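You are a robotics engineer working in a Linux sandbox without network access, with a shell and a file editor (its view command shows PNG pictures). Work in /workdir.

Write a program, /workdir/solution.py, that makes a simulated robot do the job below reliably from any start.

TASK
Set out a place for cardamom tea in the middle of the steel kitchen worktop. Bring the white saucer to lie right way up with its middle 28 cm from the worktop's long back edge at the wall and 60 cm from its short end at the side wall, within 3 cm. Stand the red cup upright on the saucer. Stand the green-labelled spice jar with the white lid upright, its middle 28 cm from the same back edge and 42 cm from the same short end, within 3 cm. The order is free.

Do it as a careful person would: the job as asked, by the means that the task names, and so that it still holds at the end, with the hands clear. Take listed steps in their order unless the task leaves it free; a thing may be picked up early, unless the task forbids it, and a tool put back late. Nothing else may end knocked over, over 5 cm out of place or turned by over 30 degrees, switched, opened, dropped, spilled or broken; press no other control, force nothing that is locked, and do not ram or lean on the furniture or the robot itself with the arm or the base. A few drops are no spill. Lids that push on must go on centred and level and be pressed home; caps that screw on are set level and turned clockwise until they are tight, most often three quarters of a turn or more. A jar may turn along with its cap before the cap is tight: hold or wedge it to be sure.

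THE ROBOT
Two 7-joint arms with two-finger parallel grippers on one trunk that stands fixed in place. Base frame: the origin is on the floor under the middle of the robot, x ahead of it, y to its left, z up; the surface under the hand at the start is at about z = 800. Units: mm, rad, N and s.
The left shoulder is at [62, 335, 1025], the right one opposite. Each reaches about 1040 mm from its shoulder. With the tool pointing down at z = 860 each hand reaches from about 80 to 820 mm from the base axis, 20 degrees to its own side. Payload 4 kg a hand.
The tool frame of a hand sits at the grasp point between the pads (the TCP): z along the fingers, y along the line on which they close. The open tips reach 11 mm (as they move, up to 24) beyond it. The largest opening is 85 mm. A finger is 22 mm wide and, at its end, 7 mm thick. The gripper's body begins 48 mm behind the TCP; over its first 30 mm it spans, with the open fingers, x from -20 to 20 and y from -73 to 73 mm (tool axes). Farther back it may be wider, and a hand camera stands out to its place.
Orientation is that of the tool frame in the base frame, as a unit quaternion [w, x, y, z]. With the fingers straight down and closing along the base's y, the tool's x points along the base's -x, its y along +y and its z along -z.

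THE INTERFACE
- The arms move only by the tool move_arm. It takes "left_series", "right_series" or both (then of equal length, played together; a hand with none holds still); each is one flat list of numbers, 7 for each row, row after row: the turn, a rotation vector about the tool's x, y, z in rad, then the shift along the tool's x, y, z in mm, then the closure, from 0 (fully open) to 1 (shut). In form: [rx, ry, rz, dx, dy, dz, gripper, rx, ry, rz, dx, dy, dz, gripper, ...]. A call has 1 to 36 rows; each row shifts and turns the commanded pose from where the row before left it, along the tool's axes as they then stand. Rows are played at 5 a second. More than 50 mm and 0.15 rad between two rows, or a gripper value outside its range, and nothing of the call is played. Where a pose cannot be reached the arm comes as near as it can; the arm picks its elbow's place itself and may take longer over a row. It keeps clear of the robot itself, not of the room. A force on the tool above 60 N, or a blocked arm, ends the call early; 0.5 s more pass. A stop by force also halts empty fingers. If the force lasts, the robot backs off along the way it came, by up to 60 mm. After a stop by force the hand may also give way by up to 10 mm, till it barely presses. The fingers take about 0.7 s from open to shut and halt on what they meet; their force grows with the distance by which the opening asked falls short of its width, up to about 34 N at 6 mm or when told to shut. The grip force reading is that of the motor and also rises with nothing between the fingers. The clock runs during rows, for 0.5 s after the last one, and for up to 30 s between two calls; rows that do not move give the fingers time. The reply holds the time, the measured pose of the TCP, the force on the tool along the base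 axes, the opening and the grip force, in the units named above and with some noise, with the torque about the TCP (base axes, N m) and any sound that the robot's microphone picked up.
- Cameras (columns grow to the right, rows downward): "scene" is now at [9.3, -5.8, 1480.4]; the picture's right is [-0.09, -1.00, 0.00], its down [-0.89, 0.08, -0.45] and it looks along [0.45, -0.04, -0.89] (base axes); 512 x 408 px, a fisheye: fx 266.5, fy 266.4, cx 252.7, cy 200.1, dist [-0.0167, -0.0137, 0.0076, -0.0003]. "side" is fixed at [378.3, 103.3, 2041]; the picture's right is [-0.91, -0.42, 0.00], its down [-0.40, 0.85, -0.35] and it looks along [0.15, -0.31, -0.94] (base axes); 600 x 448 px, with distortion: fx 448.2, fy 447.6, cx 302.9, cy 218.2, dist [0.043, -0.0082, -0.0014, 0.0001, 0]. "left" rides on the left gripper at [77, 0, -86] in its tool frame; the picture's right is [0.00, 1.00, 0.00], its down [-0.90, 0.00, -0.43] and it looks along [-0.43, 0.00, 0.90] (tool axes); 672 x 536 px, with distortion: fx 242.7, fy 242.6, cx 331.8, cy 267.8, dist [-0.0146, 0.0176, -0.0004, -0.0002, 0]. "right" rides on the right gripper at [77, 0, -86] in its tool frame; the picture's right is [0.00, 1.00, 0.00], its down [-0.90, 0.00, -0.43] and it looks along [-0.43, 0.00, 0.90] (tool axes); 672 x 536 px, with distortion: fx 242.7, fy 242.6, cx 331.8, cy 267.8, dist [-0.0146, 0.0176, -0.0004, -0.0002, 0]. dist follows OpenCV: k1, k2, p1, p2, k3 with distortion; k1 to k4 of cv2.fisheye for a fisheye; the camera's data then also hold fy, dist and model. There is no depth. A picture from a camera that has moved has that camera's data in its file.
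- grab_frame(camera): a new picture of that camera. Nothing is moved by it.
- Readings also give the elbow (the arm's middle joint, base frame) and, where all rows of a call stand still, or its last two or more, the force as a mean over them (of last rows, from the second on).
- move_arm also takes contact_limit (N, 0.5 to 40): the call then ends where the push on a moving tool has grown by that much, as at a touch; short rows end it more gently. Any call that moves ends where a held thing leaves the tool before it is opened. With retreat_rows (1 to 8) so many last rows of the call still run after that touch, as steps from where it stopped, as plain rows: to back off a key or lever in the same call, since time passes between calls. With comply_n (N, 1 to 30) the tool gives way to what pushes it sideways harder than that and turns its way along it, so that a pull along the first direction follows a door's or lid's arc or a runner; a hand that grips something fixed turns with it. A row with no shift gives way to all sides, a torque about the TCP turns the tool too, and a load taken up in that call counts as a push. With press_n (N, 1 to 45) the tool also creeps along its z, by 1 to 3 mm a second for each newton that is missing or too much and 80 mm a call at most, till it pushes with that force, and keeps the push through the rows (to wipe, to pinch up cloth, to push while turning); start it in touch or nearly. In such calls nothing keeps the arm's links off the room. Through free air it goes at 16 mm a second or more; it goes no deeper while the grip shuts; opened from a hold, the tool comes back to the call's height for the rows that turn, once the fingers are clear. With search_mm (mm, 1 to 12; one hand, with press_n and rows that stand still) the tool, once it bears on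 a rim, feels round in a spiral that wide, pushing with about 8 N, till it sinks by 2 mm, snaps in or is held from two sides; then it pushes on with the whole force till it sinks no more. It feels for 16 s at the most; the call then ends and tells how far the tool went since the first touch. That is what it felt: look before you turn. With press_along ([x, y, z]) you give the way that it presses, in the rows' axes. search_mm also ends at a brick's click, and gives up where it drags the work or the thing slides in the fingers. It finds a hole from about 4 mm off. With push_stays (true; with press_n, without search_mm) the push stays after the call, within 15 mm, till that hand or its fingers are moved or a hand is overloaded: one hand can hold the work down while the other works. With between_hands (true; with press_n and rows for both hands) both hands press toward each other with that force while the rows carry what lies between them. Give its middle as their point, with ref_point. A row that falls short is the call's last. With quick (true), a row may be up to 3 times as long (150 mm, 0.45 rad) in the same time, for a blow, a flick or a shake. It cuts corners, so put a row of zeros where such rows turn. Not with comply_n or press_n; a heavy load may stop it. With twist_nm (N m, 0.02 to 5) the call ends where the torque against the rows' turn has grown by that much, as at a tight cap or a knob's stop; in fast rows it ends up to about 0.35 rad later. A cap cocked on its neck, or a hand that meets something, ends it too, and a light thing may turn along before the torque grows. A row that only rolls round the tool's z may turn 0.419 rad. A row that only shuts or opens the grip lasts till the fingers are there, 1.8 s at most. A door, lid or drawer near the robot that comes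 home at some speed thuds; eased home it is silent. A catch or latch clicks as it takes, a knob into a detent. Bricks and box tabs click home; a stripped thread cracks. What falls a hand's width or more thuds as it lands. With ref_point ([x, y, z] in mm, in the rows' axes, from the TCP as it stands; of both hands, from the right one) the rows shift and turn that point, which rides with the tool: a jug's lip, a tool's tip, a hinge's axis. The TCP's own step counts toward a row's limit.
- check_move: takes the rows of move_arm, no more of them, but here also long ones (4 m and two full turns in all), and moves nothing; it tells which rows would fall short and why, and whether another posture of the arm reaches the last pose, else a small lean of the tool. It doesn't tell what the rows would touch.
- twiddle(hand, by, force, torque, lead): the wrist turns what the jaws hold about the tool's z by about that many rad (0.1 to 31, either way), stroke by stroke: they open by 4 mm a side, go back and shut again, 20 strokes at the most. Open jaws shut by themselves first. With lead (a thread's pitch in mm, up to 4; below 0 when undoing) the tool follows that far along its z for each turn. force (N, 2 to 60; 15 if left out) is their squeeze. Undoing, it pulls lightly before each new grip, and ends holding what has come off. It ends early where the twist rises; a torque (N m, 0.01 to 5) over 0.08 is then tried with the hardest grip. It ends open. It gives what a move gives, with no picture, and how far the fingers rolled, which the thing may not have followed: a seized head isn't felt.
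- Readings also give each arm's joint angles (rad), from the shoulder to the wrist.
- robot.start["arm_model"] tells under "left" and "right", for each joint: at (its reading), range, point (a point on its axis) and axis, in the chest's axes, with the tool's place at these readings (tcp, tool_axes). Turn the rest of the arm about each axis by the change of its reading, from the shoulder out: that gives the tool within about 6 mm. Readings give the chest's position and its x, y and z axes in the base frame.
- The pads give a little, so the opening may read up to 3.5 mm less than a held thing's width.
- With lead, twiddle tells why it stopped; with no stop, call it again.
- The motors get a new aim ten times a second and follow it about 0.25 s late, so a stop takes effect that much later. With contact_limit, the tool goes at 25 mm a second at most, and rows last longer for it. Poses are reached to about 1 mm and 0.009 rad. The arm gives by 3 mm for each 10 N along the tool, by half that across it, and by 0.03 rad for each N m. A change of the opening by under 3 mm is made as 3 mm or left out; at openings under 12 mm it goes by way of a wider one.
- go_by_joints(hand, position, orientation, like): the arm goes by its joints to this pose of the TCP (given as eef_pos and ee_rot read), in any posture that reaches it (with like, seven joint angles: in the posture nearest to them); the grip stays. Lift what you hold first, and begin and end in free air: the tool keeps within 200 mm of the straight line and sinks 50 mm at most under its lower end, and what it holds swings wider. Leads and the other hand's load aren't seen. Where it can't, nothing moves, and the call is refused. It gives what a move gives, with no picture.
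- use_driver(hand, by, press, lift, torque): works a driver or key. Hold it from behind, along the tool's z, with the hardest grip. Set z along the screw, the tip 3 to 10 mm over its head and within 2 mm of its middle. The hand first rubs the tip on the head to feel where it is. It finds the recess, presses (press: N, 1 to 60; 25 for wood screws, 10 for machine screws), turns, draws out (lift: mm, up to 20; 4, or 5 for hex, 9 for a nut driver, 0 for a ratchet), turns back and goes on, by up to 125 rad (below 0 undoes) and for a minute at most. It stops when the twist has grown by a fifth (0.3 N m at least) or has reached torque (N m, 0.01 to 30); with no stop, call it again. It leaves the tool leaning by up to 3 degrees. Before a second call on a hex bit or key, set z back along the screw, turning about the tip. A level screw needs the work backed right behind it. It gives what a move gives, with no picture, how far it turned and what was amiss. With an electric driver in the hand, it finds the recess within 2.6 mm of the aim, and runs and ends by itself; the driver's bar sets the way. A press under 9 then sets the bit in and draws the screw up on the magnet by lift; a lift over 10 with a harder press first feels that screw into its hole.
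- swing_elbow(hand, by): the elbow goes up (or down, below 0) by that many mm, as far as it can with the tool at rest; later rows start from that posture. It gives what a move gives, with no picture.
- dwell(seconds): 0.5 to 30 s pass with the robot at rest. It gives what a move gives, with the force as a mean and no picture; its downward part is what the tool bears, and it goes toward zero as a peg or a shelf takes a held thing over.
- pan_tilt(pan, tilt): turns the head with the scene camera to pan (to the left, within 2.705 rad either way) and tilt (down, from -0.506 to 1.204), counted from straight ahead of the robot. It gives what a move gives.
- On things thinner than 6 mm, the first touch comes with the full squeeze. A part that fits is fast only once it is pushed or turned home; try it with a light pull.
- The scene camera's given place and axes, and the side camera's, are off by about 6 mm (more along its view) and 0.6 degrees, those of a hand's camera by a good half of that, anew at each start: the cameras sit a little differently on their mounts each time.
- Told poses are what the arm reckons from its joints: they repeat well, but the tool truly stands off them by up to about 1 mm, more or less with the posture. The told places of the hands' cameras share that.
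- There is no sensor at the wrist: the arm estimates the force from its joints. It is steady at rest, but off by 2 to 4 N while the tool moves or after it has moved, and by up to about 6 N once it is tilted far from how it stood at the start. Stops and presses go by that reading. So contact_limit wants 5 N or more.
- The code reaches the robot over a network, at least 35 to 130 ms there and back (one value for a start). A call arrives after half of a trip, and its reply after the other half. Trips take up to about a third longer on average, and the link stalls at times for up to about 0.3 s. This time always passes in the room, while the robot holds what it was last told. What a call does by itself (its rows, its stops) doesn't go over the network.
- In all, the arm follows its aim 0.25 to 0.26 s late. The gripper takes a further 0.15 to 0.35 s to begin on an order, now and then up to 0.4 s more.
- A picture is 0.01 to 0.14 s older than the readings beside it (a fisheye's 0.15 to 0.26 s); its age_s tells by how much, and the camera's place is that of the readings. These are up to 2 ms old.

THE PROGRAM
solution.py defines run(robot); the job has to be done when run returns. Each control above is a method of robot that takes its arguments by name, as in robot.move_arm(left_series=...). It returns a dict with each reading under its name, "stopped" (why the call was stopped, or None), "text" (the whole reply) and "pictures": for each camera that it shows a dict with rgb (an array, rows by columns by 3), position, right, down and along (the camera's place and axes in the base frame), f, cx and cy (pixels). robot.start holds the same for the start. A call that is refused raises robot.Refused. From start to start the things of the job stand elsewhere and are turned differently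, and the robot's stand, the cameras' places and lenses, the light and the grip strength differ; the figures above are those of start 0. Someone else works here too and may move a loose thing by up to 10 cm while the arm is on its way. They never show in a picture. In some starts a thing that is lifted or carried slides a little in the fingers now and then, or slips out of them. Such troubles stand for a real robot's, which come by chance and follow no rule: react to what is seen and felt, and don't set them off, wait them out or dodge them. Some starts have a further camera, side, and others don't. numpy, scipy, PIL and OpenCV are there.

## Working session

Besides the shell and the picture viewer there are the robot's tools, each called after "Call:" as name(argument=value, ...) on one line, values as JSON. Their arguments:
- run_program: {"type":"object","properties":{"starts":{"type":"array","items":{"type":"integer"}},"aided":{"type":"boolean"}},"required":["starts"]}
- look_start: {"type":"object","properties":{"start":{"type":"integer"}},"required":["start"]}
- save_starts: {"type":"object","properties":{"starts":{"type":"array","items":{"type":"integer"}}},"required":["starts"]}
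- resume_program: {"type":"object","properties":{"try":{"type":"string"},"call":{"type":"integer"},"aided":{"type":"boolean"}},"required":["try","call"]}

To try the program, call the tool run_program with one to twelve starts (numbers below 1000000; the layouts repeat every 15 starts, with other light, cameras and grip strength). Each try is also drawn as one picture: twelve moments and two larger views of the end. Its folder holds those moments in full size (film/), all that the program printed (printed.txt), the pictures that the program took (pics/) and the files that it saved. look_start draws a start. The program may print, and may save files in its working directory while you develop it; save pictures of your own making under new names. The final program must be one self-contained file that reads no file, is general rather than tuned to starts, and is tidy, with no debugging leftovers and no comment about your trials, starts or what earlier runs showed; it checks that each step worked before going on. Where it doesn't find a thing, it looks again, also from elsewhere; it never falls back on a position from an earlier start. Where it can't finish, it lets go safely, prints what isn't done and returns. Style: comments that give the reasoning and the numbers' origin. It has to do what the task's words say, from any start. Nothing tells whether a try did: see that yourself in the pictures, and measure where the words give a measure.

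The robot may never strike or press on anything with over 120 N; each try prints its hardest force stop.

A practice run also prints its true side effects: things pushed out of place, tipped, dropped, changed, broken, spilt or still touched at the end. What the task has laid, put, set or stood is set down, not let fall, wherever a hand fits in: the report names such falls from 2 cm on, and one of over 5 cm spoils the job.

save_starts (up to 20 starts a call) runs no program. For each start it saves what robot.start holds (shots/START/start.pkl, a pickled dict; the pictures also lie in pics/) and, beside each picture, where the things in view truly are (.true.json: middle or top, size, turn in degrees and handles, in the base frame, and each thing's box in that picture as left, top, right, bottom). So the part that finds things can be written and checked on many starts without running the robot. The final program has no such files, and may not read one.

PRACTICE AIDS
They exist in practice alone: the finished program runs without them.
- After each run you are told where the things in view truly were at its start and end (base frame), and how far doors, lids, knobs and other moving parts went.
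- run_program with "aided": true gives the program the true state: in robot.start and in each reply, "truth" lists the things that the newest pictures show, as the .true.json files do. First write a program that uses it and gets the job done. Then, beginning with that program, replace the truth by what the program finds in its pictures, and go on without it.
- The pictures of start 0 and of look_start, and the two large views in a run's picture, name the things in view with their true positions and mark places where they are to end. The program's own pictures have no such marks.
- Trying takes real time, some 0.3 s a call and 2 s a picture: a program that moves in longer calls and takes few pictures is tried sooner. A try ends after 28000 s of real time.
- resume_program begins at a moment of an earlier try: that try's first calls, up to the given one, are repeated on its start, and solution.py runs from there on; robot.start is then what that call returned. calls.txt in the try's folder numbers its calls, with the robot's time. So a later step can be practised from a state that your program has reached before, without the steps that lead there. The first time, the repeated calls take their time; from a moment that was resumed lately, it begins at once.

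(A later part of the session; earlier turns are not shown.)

View /workdir/runs/014_start119/film.png

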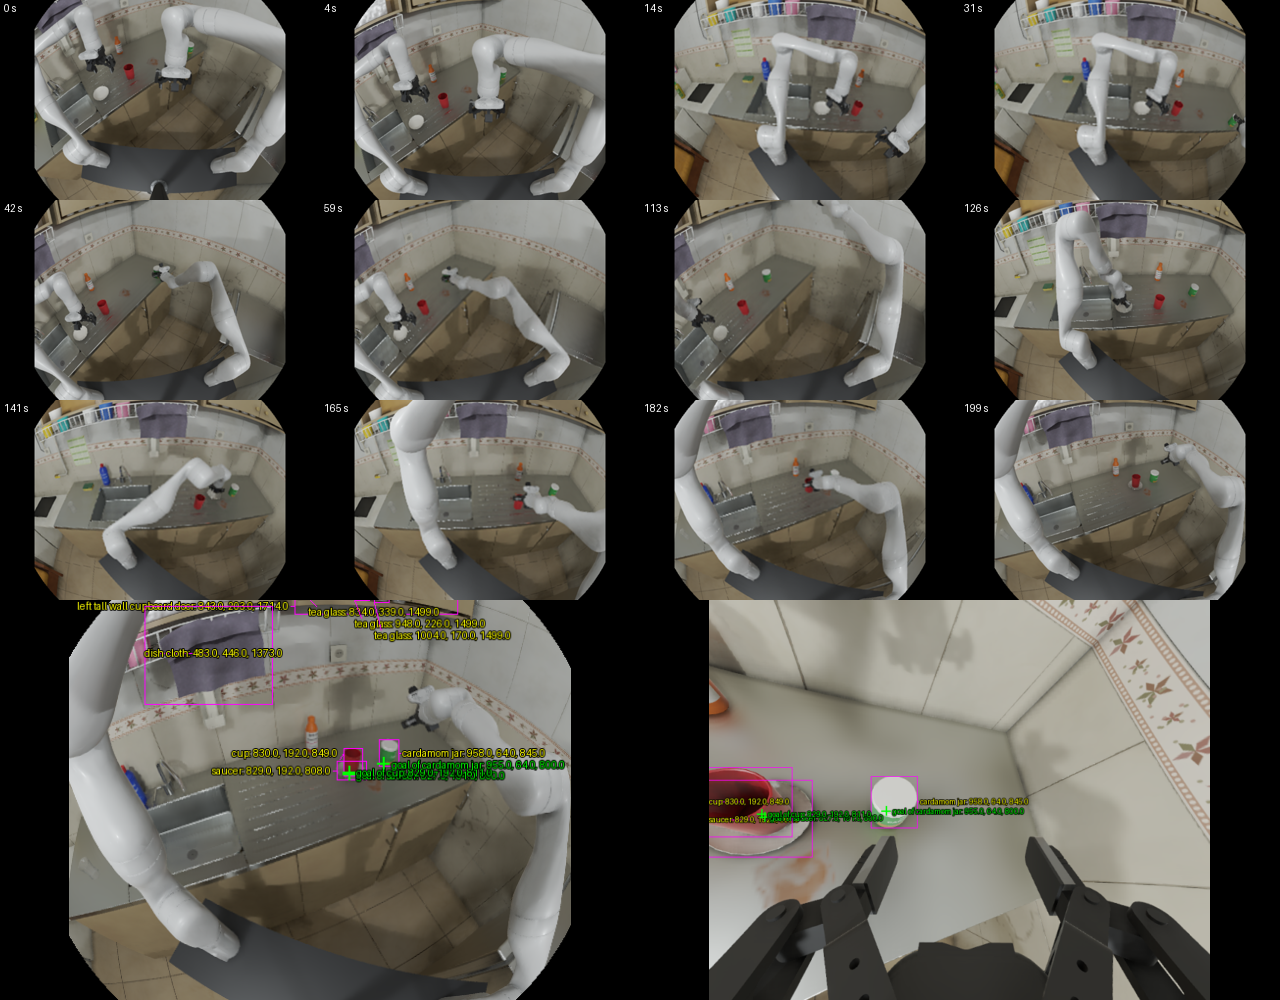

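View /workdir/runs/014_start123/film.png

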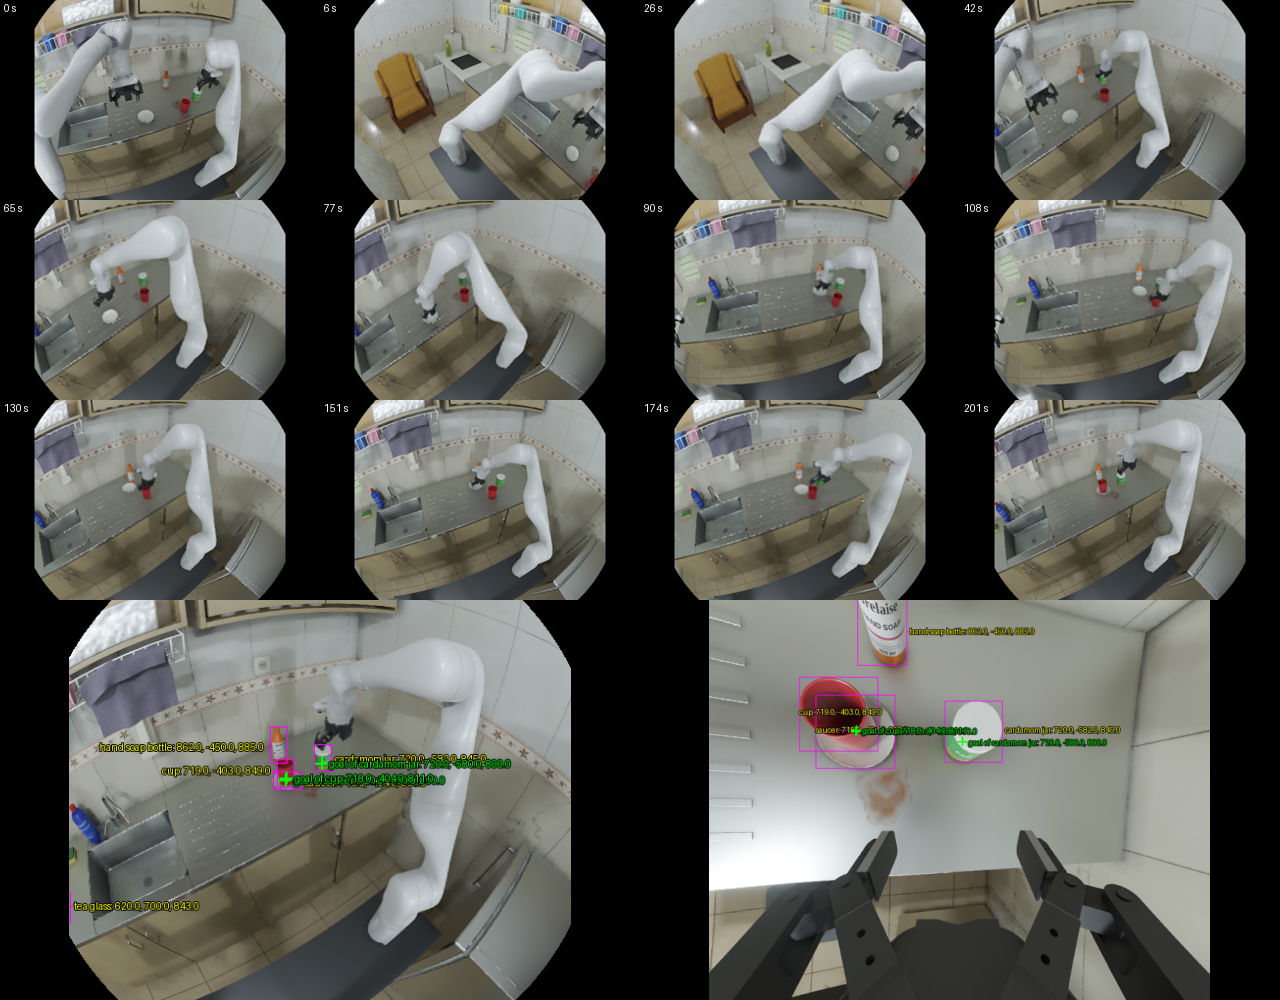

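```bash
cd /workdir && sed -n 1080,1708p solution.py
```

```text
        """Easy, elbow-up postures that point within some spread of a heading."""
        postures = arm.posture(*self.random.uniform(
            (heading - spread, 0.1, 0.6, -0.4, -0.3, -1.2, -1.0),
            (heading + spread, 1.1, 2.3, 1.6, 0.3, 1.2, 1.0), (count, 7)).T)
        return postures[arm.slack(postures) > 0.2]

    def shortlist(self, arm, postures, costs):
        """(cost, posture) for the four best postures, counting also how hard each is to get to."""
        distances = norm(postures - arm.joints)
        best = np.argsort(costs + 0.3 * distances)[:25]
        swings = self.swing_costs(arm, arm.joints, postures[best])
        costs = costs[best] + 0.3 * np.minimum(swings, distances[best] + 4)    # or by a detour
        return [(costs[i], postures[best[i]]) for i in np.argsort(costs)[:4] if costs[i] < np.inf]

    def viewpoints(self, points):
        """(cost, posture, arm) for hand-camera views of all the points, the best first."""
        options = []
        for arm in self.arms.values():
            heading = heading_of(points.mean(0) - arm.shoulder)
            postures = self.random_postures(arm, heading, 0.9, 6000)
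            places, _, tool = arm.forward(postures)
            sight = points - (places[:, 7] + tool @ CAMERA_PLACE)[:, None]
            right, down, along = np.moveaxis(sight @ tool @ CAMERA_AXES.T, -1, 0)
            # The picture spans +-1.37 by +-1.1; the fingers cover it from 0.15 down.
            framed = ((np.abs(right) < 1.1 * along) & (down > -0.9 * along)
                      & (down < 0.08 * along) & (sight[..., 2] < -180)).all(1)
            if framed.any():
                postures, sight = postures[framed], sight[framed]
                gap = self.gap(arm, postures, OPEN) - self.worktop.error
                # A pixel's footprint is as distance squared over height: near and steep is best.
                costs = (dot(sight, sight) / -sight[..., 2]).max(1) / 250 + tightness(gap, 70)
                costs[gap < 25] = np.inf
                options += [(*option, arm) for option in self.shortlist(arm, postures, costs)]
        return sorted(options, key=lambda option: option[0])[:4]

    def resting_postures(self, arm, centres, radii):
        """Where an arm can wait well clear of some balls; nothing if it may stay as it is."""
        postures = np.vstack([arm.joints, self.random_postures(arm, 0.0, 2.4, 1200)])
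        own_centres, own_radii = arm.balls(postures, OPEN)
        apart = (ball_gap(own_centres, centres, radii) - own_radii).min(1)
        if apart[0] > 110:
            return []
        costs = tightness(apart, 300) + tightness(self.gap(arm, postures, OPEN), 110)
        return [posture for _, posture in self.shortlist(arm, postures[1:], costs[1:])]

    def holds(self, arm, name, tcp, axes):
        """For n poses of the tool at a thing, the best posture and its cost (inf for none)."""
        wrist = tcp - norm(arm.links[7] - arm.links[5]) * axes[..., 2] - arm.shoulder
        heading = heading_of(wrist)
        roll = wrap(heading_of(np.cross(UP, axes[..., 1])) - heading)
        seeds = [arm.posture(heading, 0.7, 1.4, bend, swivel, 0.0, roll)
                 for bend in (-0.5, 0.7) for swivel in (-0.45, 0.0, 0.45)]
        seeds = np.array(seeds + [np.tile(arm.joints, (len(tcp), 1))])
        joints, miss = arm.inverse(np.tile(tcp, (len(seeds), 1)), np.tile(axes, (len(seeds), 1, 1)),
                                   seeds.reshape(-1, 7), rounds=20)
        gap, slack = self.gap(arm, joints, OPEN, name), arm.slack(joints)
        twist = np.abs(joints[:, [2, 4, 6]]).sum(1)    # an untwisted arm has the most freedom left
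        cost = tightness(gap, EASY_GAP) + tightness(slack, EASY_SLACK) + 0.25 * twist
        cost[(miss > 1) | (gap < LEAST_GAP) | (slack < LEAST_SLACK)] = np.inf
        cost = cost.reshape(len(seeds), -1)
        return joints.reshape(seeds.shape)[cost.argmin(0), np.arange(len(tcp))], cost.min(0)

    def load_gap(self, name, spots, goal):
        """How far a thing on its way to a goal is, over these spots, from all that it must miss."""
        pose = self.things[name]
        height, _, radius = PROFILES[name]
        # In case it comes loose, its middle keeps off the worktop's edges; more so if it can roll.
        radius, brink = (radius, 25) if upright(pose) else (np.hypot(radius, height / 2), 70)
        u, v, _ = np.moveaxis(self.worktop.local(spots), -1, 0)
        gap = np.minimum(np.minimum(u, v) - radius, np.minimum(SINK[0] - u, DEPTH - v) - brink)
        ends = np.array([spot_of(name, pose), spot_of(name, goal)])
        for other, there in self.things.items():
            middle = there.foot + PROFILES[other][0] / 2 * there.axis
            onto_or_off = other == "saucer" and norm(ends - middle).min() < PROFILES[other][2]
            if other != name and not onto_or_off:
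                gap = np.minimum(gap, thing_gap(spots * FLAT + middle * UP, other, there) - radius)
        return gap

    def route_costs(self, name, routes, goal):
        """The costs of n routes, each a pair of spots; inf for those that are not clear."""
        start, end = (spot_of(name, pose) + 0 * routes[:, 0] for pose in (self.things[name], goal))
        corners = [start, routes[:, 0], routes[:, 1], end]
        path = np.concatenate([np.linspace(a, b, 20) for a, b in zip(corners, corners[1:])])
        gaps = self.load_gap(name, path, goal)
        cost = (norm(np.diff(path, axis=0)).sum(0) / 150 + 3 * tightness(gaps, EASY_GAP).mean(0)
                + tightness(np.maximum(gaps.min(0), 0), 25))
        # A thing may begin or end close to another, but gets no closer on the way.
        clear = (gaps[-1] > 3) & (gaps.min(0) > min(8, gaps[[0, -1]].min() - 2))
        return np.where(clear, cost, np.inf)

    def routes(self, name, goal):
        """The best few routes for a thing, straight or bowed, with their costs."""
        start, end = spot_of(name, self.things[name]), spot_of(name, goal)
        aside = unit(np.cross(UP, end - start))
        shapes = [(shares, bow) for shares in ((0.33, 0.67), (0, 0.5), (0.5, 1), (0, 1))
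                  for bow in (-240, -180, -120, -60, 60, 120, 180, 240)] + [((0.33, 0.67), 0)]
        routes = np.array([[start + share * (end - start) + bow * aside for share in shares]
                           for shares, bow in shapes])
        costs = self.route_costs(name, routes, goal)
        best = np.argsort(costs)[:min(7, np.isfinite(costs).sum())]
        return routes[best], costs[best]

    def trial(self, arm, joints, poses, openings, name, lenient):
        """Play straight moves through the poses (tcp, axes) from n postures.  Returns for each
        a cost (inf if it fails) and the postures passed at the poses.  A lenient trial has laxer
        limits, so that a plan is not given up over the last few millimetres of a measurement."""
        # A joint that has to turn far within one step shows that a singular posture is near.
        gap, slack, stride = (-2.0, 0.03, 1.4) if lenient else (LEAST_GAP, LEAST_SLACK, 0.4)
        places, _, axes = arm.forward(joints)
        tcp = places[:, 7]
        least_gap, least_slack, travel, sound = np.inf, np.inf, 0, True
        passed = [joints]
        for (goal, goal_axes), opening in zip(poses, openings):
            shift, turn = goal - tcp, turn_between(axes, goal_axes)
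            count = int(max(norm(shift).max() / 25, norm(turn).max() / 0.12)) + 1
            for share in np.arange(1, count + 1) / count:
                before, pose = joints, (tcp + share * shift, turned(share * turn, axes))
                joints, miss = arm.inverse(*pose, before, rounds=3)
                step = np.abs(joints - before).max(1)
                travel, sound = travel + step, sound & (miss < 1.5) & (step < stride)
                least_gap = np.minimum(least_gap, self.gap(arm, joints, opening, name))
                least_slack = np.minimum(least_slack, arm.slack(joints))
            tcp, axes = tcp + shift, turned(turn, axes)
            passed.append(joints)
        cost = tightness(least_gap, EASY_GAP) + tightness(least_slack, EASY_SLACK) + 0.4 * travel
        sound &= (least_gap >= gap) & (least_slack >= slack)
        return np.where(sound, cost, np.inf), np.stack(passed, 1)

    def course(self, plan):
        """The tool's poses for a whole move: at the thing, lifted, over the route's two spots,
        over the goal, at the goal and withdrawn.  Works on one plan or on n in one."""
        name, take, leave, route, goal = plan.name, plan.take, plan.leave, plan.route, plan.goal
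        pose = self.things[name]
        spots = np.array(np.broadcast_arrays(spot_of(name, pose), route[..., 0, :],
                                             route[..., 1, :], spot_of(name, goal)))
        # The turn is spread over the three legs, more of it on the longer ones.
        gone = np.cumsum(norm(np.diff(spots, axis=0)) + 30, 0)
        turn = turn_between(take, leave)
        poses = [(tcp_at(name, pose.foot, pose.axis, take), take)]
        for spot, share in zip(spots, [0 * gone[0], *(gone / gone[-1])]):
            axes = turned(turn * share[..., None], take)
            axis = UP if name == "saucer" else dot(axes, (pose.axis @ take)[..., None, :])
            foot = foot_on(name, spot + CARRY_HEIGHTS[name] * UP, axis)
            poses.append((tcp_at(name, foot, axis, axes), axes))
        down = tcp_at(name, goal.foot, goal.axis, leave)
        return poses + [(down, leave), (backed_off(down, leave), leave)]

    def rehearse(self, plan, joints, lenient=False):
        """Trial of a plan (or of n plans in one) from these postures."""
        held = SLIDE_OPENING if plan.name == "saucer" else 2 * PROFILES[plan.name][2]
        loose = SLIDE_OPENING if plan.name == "saucer" else OPEN
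        poses = self.course(plan)
        return self.trial(plan.arm, joints, poses, [loose] + [held] * (len(poses) - 2) + [loose],
                          plan.name, lenient)

    def plan(self, name, goal):
        """The best way, with either arm, to bring a thing to a goal pose; None if there is none."""
        routes, route_costs = self.routes(name, goal)
        if not len(routes):
            return None
        plans = [self.plan_with(arm, name, goal, routes, route_costs) for arm in self.arms.values()]
        return min(filter(None, plans), key=lambda plan: plan.cost, default=None)

    def plan_with(self, arm, name, goal, routes, route_costs):
        pose = self.things[name]
        # Tilting the hand adds up to 300 mm of reach and keeps its camera off the walls.  At the
        # saucer the gripper's body would meet the rim beyond 60 degrees.  A fallen thing may be
        # taken from any side.
        tilts = (np.arange(10, 61 if name == "saucer" else 81, 10) if upright(pose)
                 else np.arange(-160, 161, 10))
        side, tilt = combinations(np.arange(24), np.radians(tilts))
        takes, leaves = (tool_axes(ring(end.axis[None], 24)[0, side], tilt, end.axis)
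                         for end in (pose, goal))
        take_tcp = tcp_at(name, pose.foot, pose.axis, takes)
        joints, take_cost = self.holds(arm, name, take_tcp, takes)
        # At about 30 degrees from the vertical the camera looks straight down.
        take_cost += np.abs(np.arccos(-takes[:, 2, 2]) - 0.55) + 0.3 * norm(joints - arm.joints)
        for failed in self.failed:
            take_cost += 2 * (failed.name == name) * (norm(turn_between(takes, failed.take)) < 0.3)
        leave_cost = self.imagine(name, goal).holds(
            arm, name, tcp_at(name, goal.foot, goal.axis, leaves), leaves)[1]
        # A held thing keeps its tilt to the tool; fingertips in a dish may roll.
        retilt = np.abs(tilt[:, None] - tilt)
        swing = np.arccos(np.clip(np.einsum("iab,jab", takes, leaves) / 2 - 0.5, -1, 1))
        cost = take_cost[:, None] + leave_cost + 0.4 * swing + 3 * retilt
        cost[(swing > 2.8) | ((retilt > 0) & (name != "saucer"))] = np.inf
        # The best pairs of holds are much alike, so some others are tried along with them.
        ranked = np.argsort(cost, axis=None)[:np.isfinite(cost).sum()]
        pairs = np.r_[ranked[:25], self.random.permutation(ranked[25:600])[:35]]
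        if not len(pairs):
            return None
        pair, route = combinations(pairs, np.arange(len(routes)))
        take, leave = np.unravel_index(pair, cost.shape)
        takes, leaves, routes, scene = takes[take], leaves[leave], routes[route], dict(self.things)
        over, miss = arm.inverse(backed_off(take_tcp[take], takes), takes, joints[take], rounds=8)
        many = Plan(0, arm, name, over, takes, leaves, routes, goal, scene)
        total = self.rehearse(many, over)[0] + 0.5 * cost[take, leave] + route_costs[route]
        total[(miss > 1) | (self.gap(arm, over, OPEN, name) < 10)] = np.inf
        i = total.argmin()
        if np.isinf(total[i]):
            return None
        return Plan(total[i], arm, name, over[i], takes[i], leaves[i], routes[i], goal, scene)


# ---------------------------------------------------------------------------------------------
# The job
# ---------------------------------------------------------------------------------------------

ON_GOAL = TOLERANCE / 2    # the other half of the tolerance is left for errors of measurement
ON_SAUCER = 9.0            # within this of the middle, the cup stands on the dish's flat floor
# The arm stops 0.25 s late, so at this speed a thing that slips stays within the pads' width.
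CARRY_SPEED = 40.0
# A load is looked at this often.  It leaves the cup's last stop just outside the saucer's rim.
LEG = 100.0


class Load:
    """A thing in the fingers, and how it sits in them."""

    def __init__(self, arm, name, pose, view):
        self.arm, self.name = arm, name
        self.foot, self.axis = np.array([pose.foot - arm.position, pose.axis]) @ arm.axes
        # Later pictures are compared with this first one, so that the camera's errors cancel.
        self.slip = np.zeros(3)
        self.bias = self.offset(view)

    @property
    def pose(self):
        position, axes = self.arm.position, self.arm.axes
        return Pose(position + axes @ (self.foot + self.slip), axes @ self.axis, ROUGHLY)

    def offset(self, view):
        """How far from its reckoned pose a picture shows it, along the tool's axes."""
        pose = self.pose
        return (fit_held(view, self.name, pose, self.arm).foot - pose.foot) @ self.arm.axes

    def look(self, view):
        self.slip = self.slip + self.offset(view) - self.bias

    def lower(self):
        """Let it down until it stands on something; returns how high above the worktop that is."""
        arm = self.arm
        below = arm.position[2] - clearance(self.name, self.pose) - 20
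        arm.feel(arm.aim[0] * FLAT + below * UP, arm.aim[1], speed=12)
        return clearance(self.name, self.pose)


class Job:
    def __init__(self, robot):
        self.robot = robot
< truncated lines 251-316 >
...hings stand on it."""
        views = [self.view(side) for side in self.arms]
        for pans in ((-0.9, 0.0, 0.9), (1.8, 2.7, -2.7, -1.8)):    # each picture spans 1.9 rad
            views += [self.head_view(pan) for pan in pans]
            for candidate in worktop_candidates(views):
                self.planner.worktop = candidate
                for view in reversed(views):
                    self.look(view)
                if len(self.things) >= 2:
                    return
                self.things.clear()
        raise Setback("the worktop was not found")

    def survey(self):
        """Find the worktop, then measure its corner from close by with a hand camera."""
        self.find_worktop()
        for arm in self.arms.values():
            self.duck_out(arm)
        views = []
        for u, v in (([0, 0, 500], [0, 450, 0]), ([0, 0], [100, 500]), ([300, 900], [0, 0]),
                     ([0, 0, 300], [0, 300, 0])):
            view = self.hand_view(self.worktop.point(np.array(u), np.array(v)))
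            views += [view] if view else []
            measured = measure_worktop(views, self.worktop) if view else None
            if measured:
                self.planner.worktop = measured
                for view in views:
                    self.look(view)
                return
        raise Setback("the worktop's edges at the walls were not found")

    def search(self, name):
        """Look for a thing with the head, the side camera if there is one, then the hands."""
        middle = self.worktop.point(SINK[0] / 2, DEPTH / 2)
        if name in self.look(self.head_view(heading_of(middle))):
            return
        if "side" in self.robot.start["pictures"] and name in self.look(self.view("side")):
            return
        for u in (540, 180, 900):
            view = self.hand_view(self.worktop.point(np.array([u - 180, u + 180, u, u]),
                                                     np.array([300, 300, 100, DEPTH])))
            if view and name in self.look(view):
                return

    def locate(self, name):
        """Find out where a thing is, as well as a hand camera can tell."""
        for _ in range(3):
            if name not in self.things:
                self.search(name)
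            if name not in self.things or self.things[name].error < WELL_KNOWN:
                return
            spot = spot_of(name, self.things[name])
            view = self.hand_view(spot + 100 * level(np.arange(4) * np.pi / 2))
            if view is None or self.expect(view, name):
                return

    # ----- moving the empty hand -----

    def duck_out(self, arm):
        """An arm that begins under the rack goes down and straight out, so that the towel slips
        off it and is not dragged along the rail."""
        places = self.worktop.local(arm.forward(arm.joints)[0][0])
        if box_gap(np.linspace(places[3], places[5], 9), np.array([TOWEL])).min() < 100:
            down = min(TOP + 125 - arm.position[2], 0) * UP    # the fingers stay over cup and jar
            out = max(TOWEL[4] + 100 - places[5, 1], 0) * self.worktop.axes[1]
            if arm.shift(down, speed=60) or arm.shift(out, speed=60):
                print(f"The {arm.side} arm stopped on its way out from under the rack.")

    def go(self, arm, posture):
        way = self.planner.way(arm, posture)
        if way is None:
            raise Setback(f"no free way for the {arm.side} arm")
        for stage in way:
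            stopped = arm.swing(stage)
            if stopped:
                raise Setback(f"the {arm.side} arm did not get there: {stopped}")

    def keep_off(self, arm, centres, radii):
        """Take an arm well clear of some balls."""
        setback = None
        for posture in self.planner.resting_postures(arm, centres, radii):
            try:
                return self.go(arm, posture)
            except Setback as failure:
                setback = failure
        if setback:
            raise setback

    def make_way(self, arm, postures):
        """Move the other arm off the space that this one is about to use."""
        centres, radii = arm.balls(postures, OPEN)
        self.keep_off(self.planner.other(arm), centres.reshape(-1, 3), np.tile(radii, len(centres)))

    # ----- moving a thing -----

    def execute(self, plan):
        """Bring the hand over the thing, move it if all is still as planned for, and look again."""
        arm, name = plan.arm, plan.name
        self.make_way(arm, self.planner.rehearse(plan, plan.joints[None])[1][0])
        self.go(arm, plan.joints)
        self.confirm(plan)
        try:
            # Someone may still move it, so look once more with the fingertips at the rim's height.
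            hold, _ = self.planner.course(plan)[0]
            if arm.follow([(backed_off(hold, plan.take, 115), plan.take)], speed=60):
                raise Setback(f"the hand did not get down to the {name}")
            self.confirm(plan)
            (self.slide if name == "saucer" else self.carry)(plan)
        finally:
            arm.follow([(backed_off(*arm.aim), arm.aim[1])])
            if arm.asked_opening < OPEN:
                arm.grip(OPEN)
            self.expect(self.view(arm.side), name)

    def confirm(self, plan):
        """Make sure, from over the thing, that the plan fits what the hand's camera now shows."""
        self.expect(self.view(plan.arm.side), plan.name)
        self.confirm_places(plan, plan.scene)
        if (np.isinf(self.planner.rehearse(plan, plan.arm.joints[None], lenient=True)[0][0])
                or np.isinf(self.planner.route_costs(plan.name, plan.route[None], plan.goal)[0])):
            raise Setback(f"the way for the {plan.name} is not clear after all")

    def confirm_places(self, plan, names):
        for name in names:
            old, new = plan.scene[name], self.things.get(name)
            if (new is None or norm(new.foot - old.foot) > 4 + old.error + new.error
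                    or norm(new.axis - old.axis) > 0.12):
                raise Setback(f"the {name} is not where it was")

    def confirm_others(self, plan, view):
        """Make sure that what a picture shows of the other things is as planned for."""
        others = [name for name in plan.scene if name != plan.name]
        self.look(view, others)
        self.confirm_places(plan, others)

    def slide(self, plan):
        """Set two fingertips in the saucer and draw it along the worktop."""
        arm, goal = plan.arm, plan.goal.foot
        course = self.planner.course(plan)
        floor, _ = course[0]
        arm.grip(SLIDE_OPENING)
        if arm.feel(floor + 18 * UP, plan.take, speed=25):    # just above the rim
            raise Setback("the hand met something on its way to the saucer")
        # Stretched out, the arm gives about 10 mm before it feels the touch.
        touched = arm.feel(floor - 16 * UP, plan.take, speed=12)
        above = arm.position[2] - floor[2]
        if not touched or above > 5:
            raise Setback("the fingertips did not come down on the saucer's floor")
        self.confirm_others(plan, self.head_view(heading_of(floor)))    # the hand hides some
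        press = (above - 1.0) * UP    # the arm gives 0.3 mm a newton, so this adds about 3 N
        for tcp, axes in course[2:5]:
            stopped = arm.follow([(tcp + press, axes)], speed=60)
            foot = goal + (arm.position - tcp_at("saucer", goal, UP, axes)) * FLAT
            self.things["saucer"] = Pose(foot, UP, ROUGHLY)
            view = self.view(arm.side)
            self.look(view, ["saucer"])
            if stopped or norm(self.things["saucer"].foot - foot) > 30:
                raise Setback("the saucer did not follow the fingertips")
            self.confirm_others(plan, view)
        # It trails the fingertips until they meet the dish's slope; draw it on by that much.
        for _ in range(3):
            pose = self.things["saucer"]
            if pose.error >= ROUGHLY or norm(goal - pose.foot) < 3:
                break
            arm.shift(goal - pose.foot, speed=30)
            self.things["saucer"] = Pose(goal, UP, ROUGHLY)
            self.look(self.view(arm.side), ["saucer"])

    def carry(self, plan):
        """Take the cup or the jar, carry it, and set it down by touch.  After a mishap it is set
        down on the nearest level ground, to be taken afresh."""
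        arm, name = plan.arm, plan.name
        course = self.planner.course(plan)
        if arm.feel(*course[0], speed=25):
            raise Setback(f"the hand met something on its way round the {name}")
        arm.grip(2 * PROFILES[name][1] - 7)    # 6 mm under its width gives the full force
        load = Load(arm, name, self.things[name], self.view(arm.side))
        level_ground = course[1]
        try:
            if not arm.holding:
                raise Setback(f"the fingers missed the {name}")
            self.confirm_others(plan, self.head_view(heading_of(arm.position)))
            for leg in legs(course[1:5]):
                stopped = arm.follow(leg, CARRY_SPEED)
                view = self.view(arm.side)
                load.look(view)
                if not self.over_saucer(load):
                    level_ground = arm.aim
                if stopped or not arm.holding or norm(load.slip) > 10:
                    raise Setback(stopped or f"the {name} slipped")
                self.confirm_others(plan, view.without(silhouette(view, name, load.pose)))
            if load.lower() > clearance(name, plan.goal) + 6:
                raise Setback(f"the {name} came down on something")
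        except Setback:
            if arm.holding:
                if self.over_saucer(load):
                    rise = max(CARRY_HEIGHTS["cup"] - clearance(name, load.pose), 0) * UP
                    arm.shift(rise, CARRY_SPEED)
                    tcp, axes = level_ground
                    arm.follow([(tcp * FLAT + arm.aim[0] * UP, axes)], CARRY_SPEED)
                load.lower()
            raise
        finally:
            self.things[name] = load.pose
            arm.grip(OPEN)

    def over_saucer(self, load):
        saucer = self.things.get("saucer")
        return saucer is not None and (norm(spot_of(load.name, load.pose) - saucer.foot)
                                       < PROFILES["saucer"][2] + PROFILES[load.name][2])

    # ----- deciding what to do -----

    def goal(self, name):
        if name == "cup":
            return Pose(self.things["saucer"].foot + SAUCER_FLOOR * UP, UP, 0.0)
        return Pose(self.worktop.point(*GOALS[name]), UP, 0.0)

    def done(self, name):
        pose = self.things.get(name)
        if pose is None or not upright(pose) or (name == "cup" and not self.done("saucer")):
            return False
        miss = norm((pose.foot - self.goal(name).foot) * FLAT)
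        return miss < (ON_SAUCER if name == "cup" else ON_GOAL)

    def next_plan(self):
        """A move that brings a thing to its goal, else one that makes such a move possible."""
        ready = [name for name in JOB if name in self.things and not self.done(name)
                 and (name != "cup" or self.done("saucer"))]
        plans = []
        for name in ready:
            plan = self.planner.plan(name, self.goal(name))
            if plan and plan.cost < 7:    # nothing in it is tight, so look no further
                return plan
            plans += [plan] if plan else []
        if plans or not ready:
            return min(plans, key=lambda plan: plan.cost, default=None)
        return self.side_step(ready)

    def side_step(self, ready):
        """A move to a free spot that gets a thing out of the way, or into better reach."""
        spots = self.worktop.point(*combinations(np.arange(200, 1000, 90), (200, 310, 420)))
        spots = spots[cdist(spots, [self.goal(name).foot for name in GOALS]).min(1) > 130]
        movable = sorted({"cup", "jar", *ready} & set(self.things))
        for name in sorted(movable, key=self.done):
            pose = self.things[name]
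            ways = norm(spots - spot_of(name, pose))
            free = (self.planner.load_gap(name, spots, pose) > 30) & (ways > 50)
            # Short ways first, and toward the robot, where the hands have the most freedom.
            nearest = spots[free][np.argsort((ways + 1.3 * norm(spots * FLAT))[free])[:6]]
            ends = [(spot, UP) for spot in nearest]
            if not upright(pose):    # with its top away from the robot it is easily stood up
                ends += [(spot, lying_axis(name, heading_of(spot))) for spot in nearest]
            for spot, axis in ends:
                end = Pose(foot_on(name, spot, axis), axis, 0.0)
                plan = self.planner.plan(name, end)
                afterwards = self.planner.imagine(name, end)
                if plan and (not upright(pose)
                             or any(afterwards.plan(other, self.goal(other)) for other in ready)):
                    return plan
        return None

    def finished(self):
        """Whether everything is at its goal, also in pictures taken just now."""
        if all(map(self.done, JOB)):
            self.doubt(JOB)
            view = self.hand_view([self.goal(name).foot for name in GOALS])
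            if view:
                self.look(view)
            for name in JOB:
                self.locate(name)
        return all(map(self.done, JOB))

    def work(self):
        self.survey()
        baffled = 0
        for _ in range(24):    # three moves do it; the rest is for mishaps
            for name in THINGS:
                self.locate(name)
            if self.finished() or baffled == 3:
                break
            plan = self.next_plan()
            if plan is None:    # perhaps something was mistaken, so look at everything again
                baffled += 1
                self.doubt(self.things)
                continue
            try:
                self.execute(plan)
            except Setback as setback:
                print("Planning again:", setback)
                self.planner.failed.append(plan)
        middles = np.array([self.goal(name).foot + 45 * UP for name in GOALS])
        for arm in self.arms.values():
            self.keep_off(arm, middles, np.full(len(middles), 60.0))


def legs(poses):
    """A carry cut into the lift and then legs of equal length, counted from its end."""
    steps = subdivide(poses, CARRY_SPEED / 5)
    lengths = norm(np.diff([position for position, _ in steps], axis=0))
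    to_go = np.ceil((lengths.sum() - np.cumsum(lengths) + lengths) / LEG)
    return [steps[:1]] + [[step for step, leg in zip(steps[1:], to_go) if leg == number]
                          for number in np.unique(to_go)[::-1]]


def run(robot):
    job = Job(robot)
    try:
        job.work()
    except Setback as setback:
        print("Stopping:", setback)
    for name in JOB:
        if not job.done(name):
            print(f"Not done: the {name} is not in its place.")
```

```bash
cd /workdir && sed -n 925,1080p solution.py
```

```text
# The slack between a joint and the end of its range covers the error of the forecast posture.
LEAST_SLACK, EASY_SLACK = 0.12, 0.7

# How to move one thing: the hand's posture over it, the tool's axes on taking and on leaving it,
# the two spots that it passes over on the way, the pose in which it ends, and the poses of all the
# things that this counts on.
Plan = namedtuple("Plan", "cost arm name joints take leave route goal scene")


def thing_gap(points, name, pose):
    """The distance from points to a thing, taken as a cylinder widened by its uncertainty."""
    height, _, radius = PROFILES[name]
    along = dot(points - pose.foot, pose.axis)
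    across = norm(points - pose.foot - along[..., None] * pose.axis) - radius - pose.error / 2
    along = np.abs(along - height / 2) - height / 2
    return (np.hypot(np.maximum(along, 0), np.maximum(across, 0))
            + np.minimum(np.maximum(along, across), 0))


def ball_gap(points, centres, radii):
    return (cdist(points.reshape(-1, 3), centres) - radii).min(1).reshape(points.shape[:-1])


def tightness(gap, enough):
    """A cost that is nothing for a gap wide enough and rises to 6 as it closes.  Costs only rank
    choices; their unit is a detour of 150 mm, so that room to spare outweighs a short way."""
    return 6 * np.maximum(1 - gap / enough, 0) ** 2


def tool_axes(toward, tilt, axis):
    """Fingers that point down a thing's axis, tilted toward a direction; the camera on top."""
    cosine, sine = np.cos(tilt)[..., None], np.sin(tilt)[..., None]
    x, z = toward * cosine + axis * sine, toward * sine - axis * cosine
    return np.stack([x, np.cross(z, x), z], -1)


def tcp_at(name, foot, axis, axes):
    """Where the TCP is when a tool with these axes has hold of a thing."""
    if name == "saucer":    # the fingertips' lower edges bear on the middle of the dish
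        return (foot + SAUCER_FLOOR * UP - tip_reach(SLIDE_OPENING) * axes[..., 2]
                + FINGER_HALF_WIDTH * axes[..., 0])
    # Cup and jar are taken as near their middle as leaves 5 mm between the rim and the gripper's
    # body, 48 mm behind the TCP.  Tilted by over 65 degrees, the body passes beside the rim.
    height, _, radius = PROFILES[name]
    cosine = -dot(axes[..., 2], axis)[..., None]
    depth = (45 - radius * np.sqrt(np.abs(1 - cosine ** 2))) / np.maximum(np.abs(cosine), 0.01)
    off_middle = np.sign(cosine) * np.maximum(height / 2 - depth, 0) * (np.abs(cosine) > 0.42)
    return foot + (height / 2 + off_middle) * axis - 2.0 * axes[..., 2]


def backed_off(tcp, axes, height=None):
    """The point at a height on the slanting line along which the hand comes and goes.  By default
    it is where the hand is above cup and jar and its camera sees a thing whole."""
    line = 75 * UP - 60 * axes[..., 2]
    height = 45 + line[..., 2] if height is None else height
    return tcp + line * ((TOP + height - tcp[..., 2]) / line[..., 2])[..., None]


class Planner:
    """Tries moves on the model of the arms, the kitchen and the things as last seen."""

    # The robot's own mast with the head, as balls, and its chest plate, as seen in the pictures.
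    MAST = np.array([(-20, 0, z, 55) for z in range(900, 1450, 50)] + [(-20, 0, 1490, 110)], float)
    PLATE = np.array([(-120, -440, 800, 140, 440, 900)], float)
    # Moves by the joints are less exact, so they keep above anything as tall as cup and jar.
    LAYER = COUNTER + (0, 0, 0, 0, 0, 95)

    def __init__(self, arms, worktop, things):
        self.arms, self.worktop, self.things = arms, worktop, things
        self.random = np.random.default_rng(0)
        self.failed = []    # plans that did not work out

    def imagine(self, name, pose):
        """A planner for the scene as it would be with one thing in another pose."""
        return Planner(self.arms, self.worktop, {**self.things, name: pose})

    def other(self, arm):
        return next(a for a in self.arms.values() if a is not arm)

    def gap(self, arm, joints, opening, target=None):
        """For n postures, the least gap to anything.  At work on a target the gripper may touch
        it, and the other arm does not count, since it will make way."""
        centres, radii = arm.balls(joints, opening)
        local = self.worktop.local(centres)
        gaps = box_gap(local, COUNTER if target else self.LAYER)
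        if target == "saucer":
            gaps[:, :FINGER_BALLS] = np.inf
        gaps = np.minimum(gaps, box_gap(local, FURNITURE))
        gaps = np.minimum(gaps, ball_gap(centres, self.MAST[:, :3], self.MAST[:, 3]))
        for name, pose in self.things.items():
            first = (FINGER_BALLS if name == "saucer" else GRIP_BALLS) if name == target else 0
            gaps[:, first:] = np.minimum(gaps[:, first:], thing_gap(centres[:, first:], name, pose))
        if not target:
            other = self.other(arm)
            other_centres, other_radii = other.balls(other.joints, other.opening)
            gaps = np.minimum(gaps, ball_gap(centres, other_centres[0], other_radii + 15))
        # The arm's last three balls are its own pedestal, which only the hand could run into.
        hand, pedestal = centres[:, :len(hand_balls(opening))], centres[0, -3:]
        own = np.minimum(box_gap(hand, self.PLATE), ball_gap(hand, pedestal, radii[-3:] + 30))
        gaps[:, :own.shape[1]] = np.minimum(gaps[:, :own.shape[1]], own)
        return (gaps - radii)[:, :-3].min(1)

    def swing_costs(self, arm, starts, ends):
        """The costs of n swings by the joints; inf for those that come too near anything."""
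        starts, ends = np.broadcast_arrays(starts, ends)
        lengths = norm(ends - starts)
        counts = (lengths / 0.06).astype(int) + 5    # in steps no longer than the hand is thick
        path = np.concatenate([np.linspace(*swing) for swing in zip(starts, ends, counts)])
        gaps = np.split(self.gap(arm, path, OPEN), np.cumsum(counts)[:-1])
        # A swing may begin or end in a tight place, but gets hardly any tighter on the way.
        clear = [gap.min() > min(15, gap[0] - 3, gap[-1] - 3) for gap in gaps]
        tight = np.array([tightness(gap, 60).mean() for gap in gaps])
        return np.where(clear, 0.3 * (lengths > 0) + lengths * (1 + 3 * tight), np.inf)

    def way(self, arm, goal):
        """Postures that lead the empty hand to a goal posture through free air, or None.  The way
        runs through a net of random postures, whose swings are tried only as they are needed."""
        start = arm.joints
        share, size = self.random.random((2, 3000, 1))
        stops = start + share * (goal - start)
        stops[::2, [1, 3]] = (0.0, 2.2)    # folded over its shoulder, the arm needs the least room
        stops += size * self.random.normal(0, 0.9, stops.shape)
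        stops = stops[(arm.slack(stops) > 0.1) & (self.gap(arm, stops, OPEN) > 30)]
        stops = np.vstack([start, goal, stops[:700]])
        # Short swings are the likelier to be clear, so the first guess favours them.  What counts
        # is mostly the joints near the shoulder, which sweep the most room.
        lengths = cdist(*[stops * (1.5, 1.5, 1.5, 1.0, 0.5, 0.5, 0.2)] * 2)
        costs = 0.5 + 1.5 * lengths + lengths ** 2
        tried = np.eye(len(stops), dtype=bool)
        for _ in range(150):
            totals, nexts = dijkstra(costs, indices=1, return_predecessors=True)
            if np.isinf(totals[0]):
                break
            path = [0]
            while path[-1] != 1:
                path.append(nexts[path[-1]])
            if tried[path[:-1], path[1:]].all():
                return [posture for a, b in zip(path, path[1:])
                        for posture in self.stages(arm, stops[a], stops[b])]
            a, b = np.array([(a, b) for a in path for b in path if a < b and not tried[a, b]]).T
            costs[a, b] = costs[b, a] = self.swing_costs(arm, stops[a], stops[b])
            tried[a, b] = tried[b, a] = True
        return None

    def stages(self, arm, start, goal):
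        """Cut a swing into parts that stay well within what go_by_joints allows: 200 mm off the
        straight line and 50 mm below its lower end."""
        tcp = arm.forward(np.linspace(start, goal, 9))[0][:, 7]
        if (norm(tcp - np.linspace(tcp[0], tcp[-1], 9)).max() < 110
                and tcp[:, 2].min() > min(tcp[0, 2], tcp[-1, 2]) - 25):
            return [goal]
        middle = (start + goal) / 2
        return self.stages(arm, start, middle) + self.stages(arm, middle, goal)

    def random_postures(self, arm, heading, spread, count):
        """Easy, elbow-up postures that point within some spread of a heading."""
```

```bash
cd /workdir && cut -c1-260 runs/014_start119/calls.txt | head -50; ls dev; cat dev/build.sh; cat dev/log.py
```

```text
1 0.1 s grab_frame
2 0.4 s grab_frame
3 2.3 s pan_tilt
4 2.4 s grab_frame
5 4.0 s pan_tilt
6 4.1 s grab_frame
7 5.8 s pan_tilt
8 5.8 s grab_frame
9 13.6 s move_arm
10 14.3 s move_arm
11 21.9 s go_by_joints
12 22.0 s grab_frame
13 31.3 s go_by_joints
14 31.4 s grab_frame
15 33.3 s move_arm
16 33.3 s grab_frame
17 38.0 s move_arm
18 39.8 s move_arm
19 39.8 s grab_frame
20 42.1 s pan_tilt
21 42.1 s grab_frame
22 43.6 s move_arm
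23 43.7 s grab_frame
24 46.6 s move_arm
25 46.7 s grab_frame
26 50.9 s move_arm
27 51.0 s grab_frame
28 54.9 s move_arm
29 54.9 s grab_frame
30 59.1 s move_arm
31 60.3 s move_arm
32 62.1 s move_arm
33 62.1 s grab_frame
34 73.3 s go_by_joints
35 105.3 s go_by_joints
36 113.5 s go_by_joints
37 113.5 s grab_frame
38 116.5 s move_arm
39 116.5 s grab_frame
40 118.7 s move_arm
41 122.1 s move_arm
42 124.7 s move_arm
43 126.4 s pan_tilt
44 126.4 s grab_frame
45 130.3 s move_arm
46 130.3 s grab_frame
47 133.9 s move_arm
48 134.0 s grab_frame
49 138.0 s move_arm
50 138.0 s grab_frame
build.sh
core.py
e.py
ev.py
lib.py
log.py
mont.py
off.py
res.py
show.py
slidetest.py
sub.py
t1.py
t10.py
t11.py
t12.py
t13.py
t14.py
t14b.py
t15.py
t16.py
t17.py
t18.py
t19.py
t2.py
t20.py
t21.py
t22.py
t23.py
t24.py
t25.py
t26.py
t27.py
t28.py
t29.py
t3.py
t30.py
t31.py
t32.py
t4.py
t5.py
t6.py
t7.py
t8.py
t9.py
x1.py
xbase.py
#!/bin/sh
# build.sh [suffix]: core.py for offline tests; solution.py = core (+ dev suffix)
cd /workdir; cat src/*.py > dev/core.py
if [ -n "$1" ]; then [ "$1" = final ] && cp dev/core.py solution.py || cat dev/core.py "$@" > solution.py; fi

# ===== development logging =====
import pickle as _pk, time as _t, traceback as _tb, io as _io, sys as _sys
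np.set_printoptions(suppress=True, precision=1, linewidth=200)
_N={'saucer':'saucer','cup':'cup','cardamom jar':'jar','hand soap bottle':'bottle'}
_OUT=[];_SHORT=[]
def _log(*a):
    _OUT.append(' '.join(str(x) for x in a))
_print=print
def print(*a):
    _log('!!',*a); _SHORT.append(' '.join(str(x) for x in a)[:90])
class _R:
    def __init__(s,r): s.r=r; s.start=r.start; s.Refused=r.Refused; s.log=[]; s.truth={}; s.job=None; s.n=0; s.maxf=0; s.take(r.start)
    def take(s,rep):
        for t in rep.get('truth',[]):
            if t['name'] in _N and t['centre'][2]<1300: s.truth[_N[t['name']]]=dict(t,n=s.n)
            elif t['name'] in('kitchen counter','dish cloth'): s.truth[t['name']]=t
    def __getattr__(s,k):
        def f(**kw):
            s.n+=1
            try: rep=getattr(s.r,k)(**kw)
            except s.Refused as e: _log(s.n,k,'REFUSED',e); raise
            s.take(rep)
            if k=='grab_frame':
                j=s.job; p=dict(rep['pictures'][kw['camera']]); p['rgb']=cv2.imencode('.png',p['rgb'])[1]
                s.log.append(dict(n=s.n,cam=kw['camera'],pic=p,rd={a:b for a,b in j.readings.items() if a not in('pictures','truth','text','arm_model')},truth=dict(s.truth),things={a:tuple(b) for a,b in j.things.items()},by=_sys._getframe(2).f_code.co_name))
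                _log(s.n,'pic',kw['camera'],s.log[-1]['by'],*[f"{a}:{t['centre']}t{t['tilt']}" for a,t in s.truth.items() if a in JOB and t['n']==s.n])
            elif k in('move_arm','go_by_joints'):
                h=kw.get('hand') or ('left' if 'left_series' in kw else 'right'); s.maxf=max(s.maxf,norm(np.array(rep[h+'_contact_force'])))
                _log(s.n,k[:4],h,'t',rep['time_s'],rep[h+'_eef_pos'],'F',rep[h+'_contact_force'],'w',rep[h+'_grip_width'],rep[h+'_grasp_force'],('dq %.2f'%np.abs(np.array(kw['like'])-rep[h+'_joint angles']).max()) if 'like' in kw else '',(rep['stopped'] or '')[:130],*[l for l in rep['text'].split('\n') if 'sound' in l or 'heard' in l])
            return {a:b for a,b in rep.items() if a!='truth'}
        return f
_look=Job.look;_exec=Job.execute;_surv=Job.survey;_init=Job.__init__
def _i(self,robot): _init(self,robot); robot.job=self
def _l(self,view,*a,**k):
    old=dict(self.things); r=_look(self,view,*a,**k); o=[]
    for n in r:
        p=self.things[n]; t=self.robot.truth.get(n); c=p.foot+p.axis*PROFILES[n][0]/2
        o.append(f"{n}{'*' if p is not old.get(n) else ''}{' LYING' if p.axis[2]<.9 else ''} e{p.error:.0f} "+(f"d{c-t['centre']}" if t else f"{c}"))
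    _log('   look',view.name,*o); return r
def _e(self,p):
    top=self.worktop;f=lambda R:(round(np.degrees(wrap(heading_of(R[:,2])-top.heading))),round(np.degrees(np.arccos(-R[2,2]))))
    _log(f'PLAN {p.name} {p.arm.side} c{p.cost:.1f} {f(p.take)}->{f(p.leave)} from{top.local(self.things[p.name].foot)} via{top.local(p.route)[:,:2].round().astype(int).tolist()} to{top.local(p.goal.foot)} ax{self.things[p.name].axis[2]:.1f}->{p.goal.axis[2]:.1f}')
    return _exec(self,p)
def _s(self):
    _surv(self); t=self.robot.truth.get('kitchen counter')
    _log('FRAME',self.worktop.point(550,270)-(t['top'] if t else 0),np.degrees(self.worktop.heading))
_ll=Load.look;_lw=Load.lower
def _l2(self,v): _ll(self,v); _log('   slip',self.arm.axes@self.slip,'err',self.pose.foot+45*self.pose.axis-self.arm.robot.truth[self.name]['centre'])
def _l3(self): r=_lw(self); _log('   lowered',round(r,1)); return r
Load.look=_l2;Load.lower=_l3
Job.look=_l;Job.execute=_e;Job.survey=_s;Job.__init__=_i
_run=run
def run(robot):
    r=_R(robot); t=_t.process_time()
    try: _run(r)
    except Exception: _SHORT.append(_tb.format_exc()); _log(_tb.format_exc())
    _log('cpu',round(_t.process_time()-t),'maxF',round(r.maxf,1),'mount',{a:b.shift for a,b in r.job.mounts.items()})
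    try:
        c=r.truth['kitchen counter'];w=Worktop((0,0),np.radians(c['yaw'])+np.pi,0);e=lambda n:w.local(np.array(r.truth[n]['centre'])-c['top'])[:2]+(550,270)
        print('END',*[f'{n} {norm(e(n)-GOALS[n]):.0f}' for n in GOALS],f"cup {norm(e('cup')-e('saucer')):.0f}",'tilt',[r.truth[n]['tilt'] for n in JOB],'F',round(r.maxf))
    except Exception as x: print(repr(x))
    open('trace.txt','w').write('\n'.join(_OUT)+'\n'); _print('\n'.join(_SHORT[-8:]))
    _pk.dump(dict(start={a:b for a,b in robot.start.items() if a!='pictures'},log=r.log),open('log.pkl','wb'))
```

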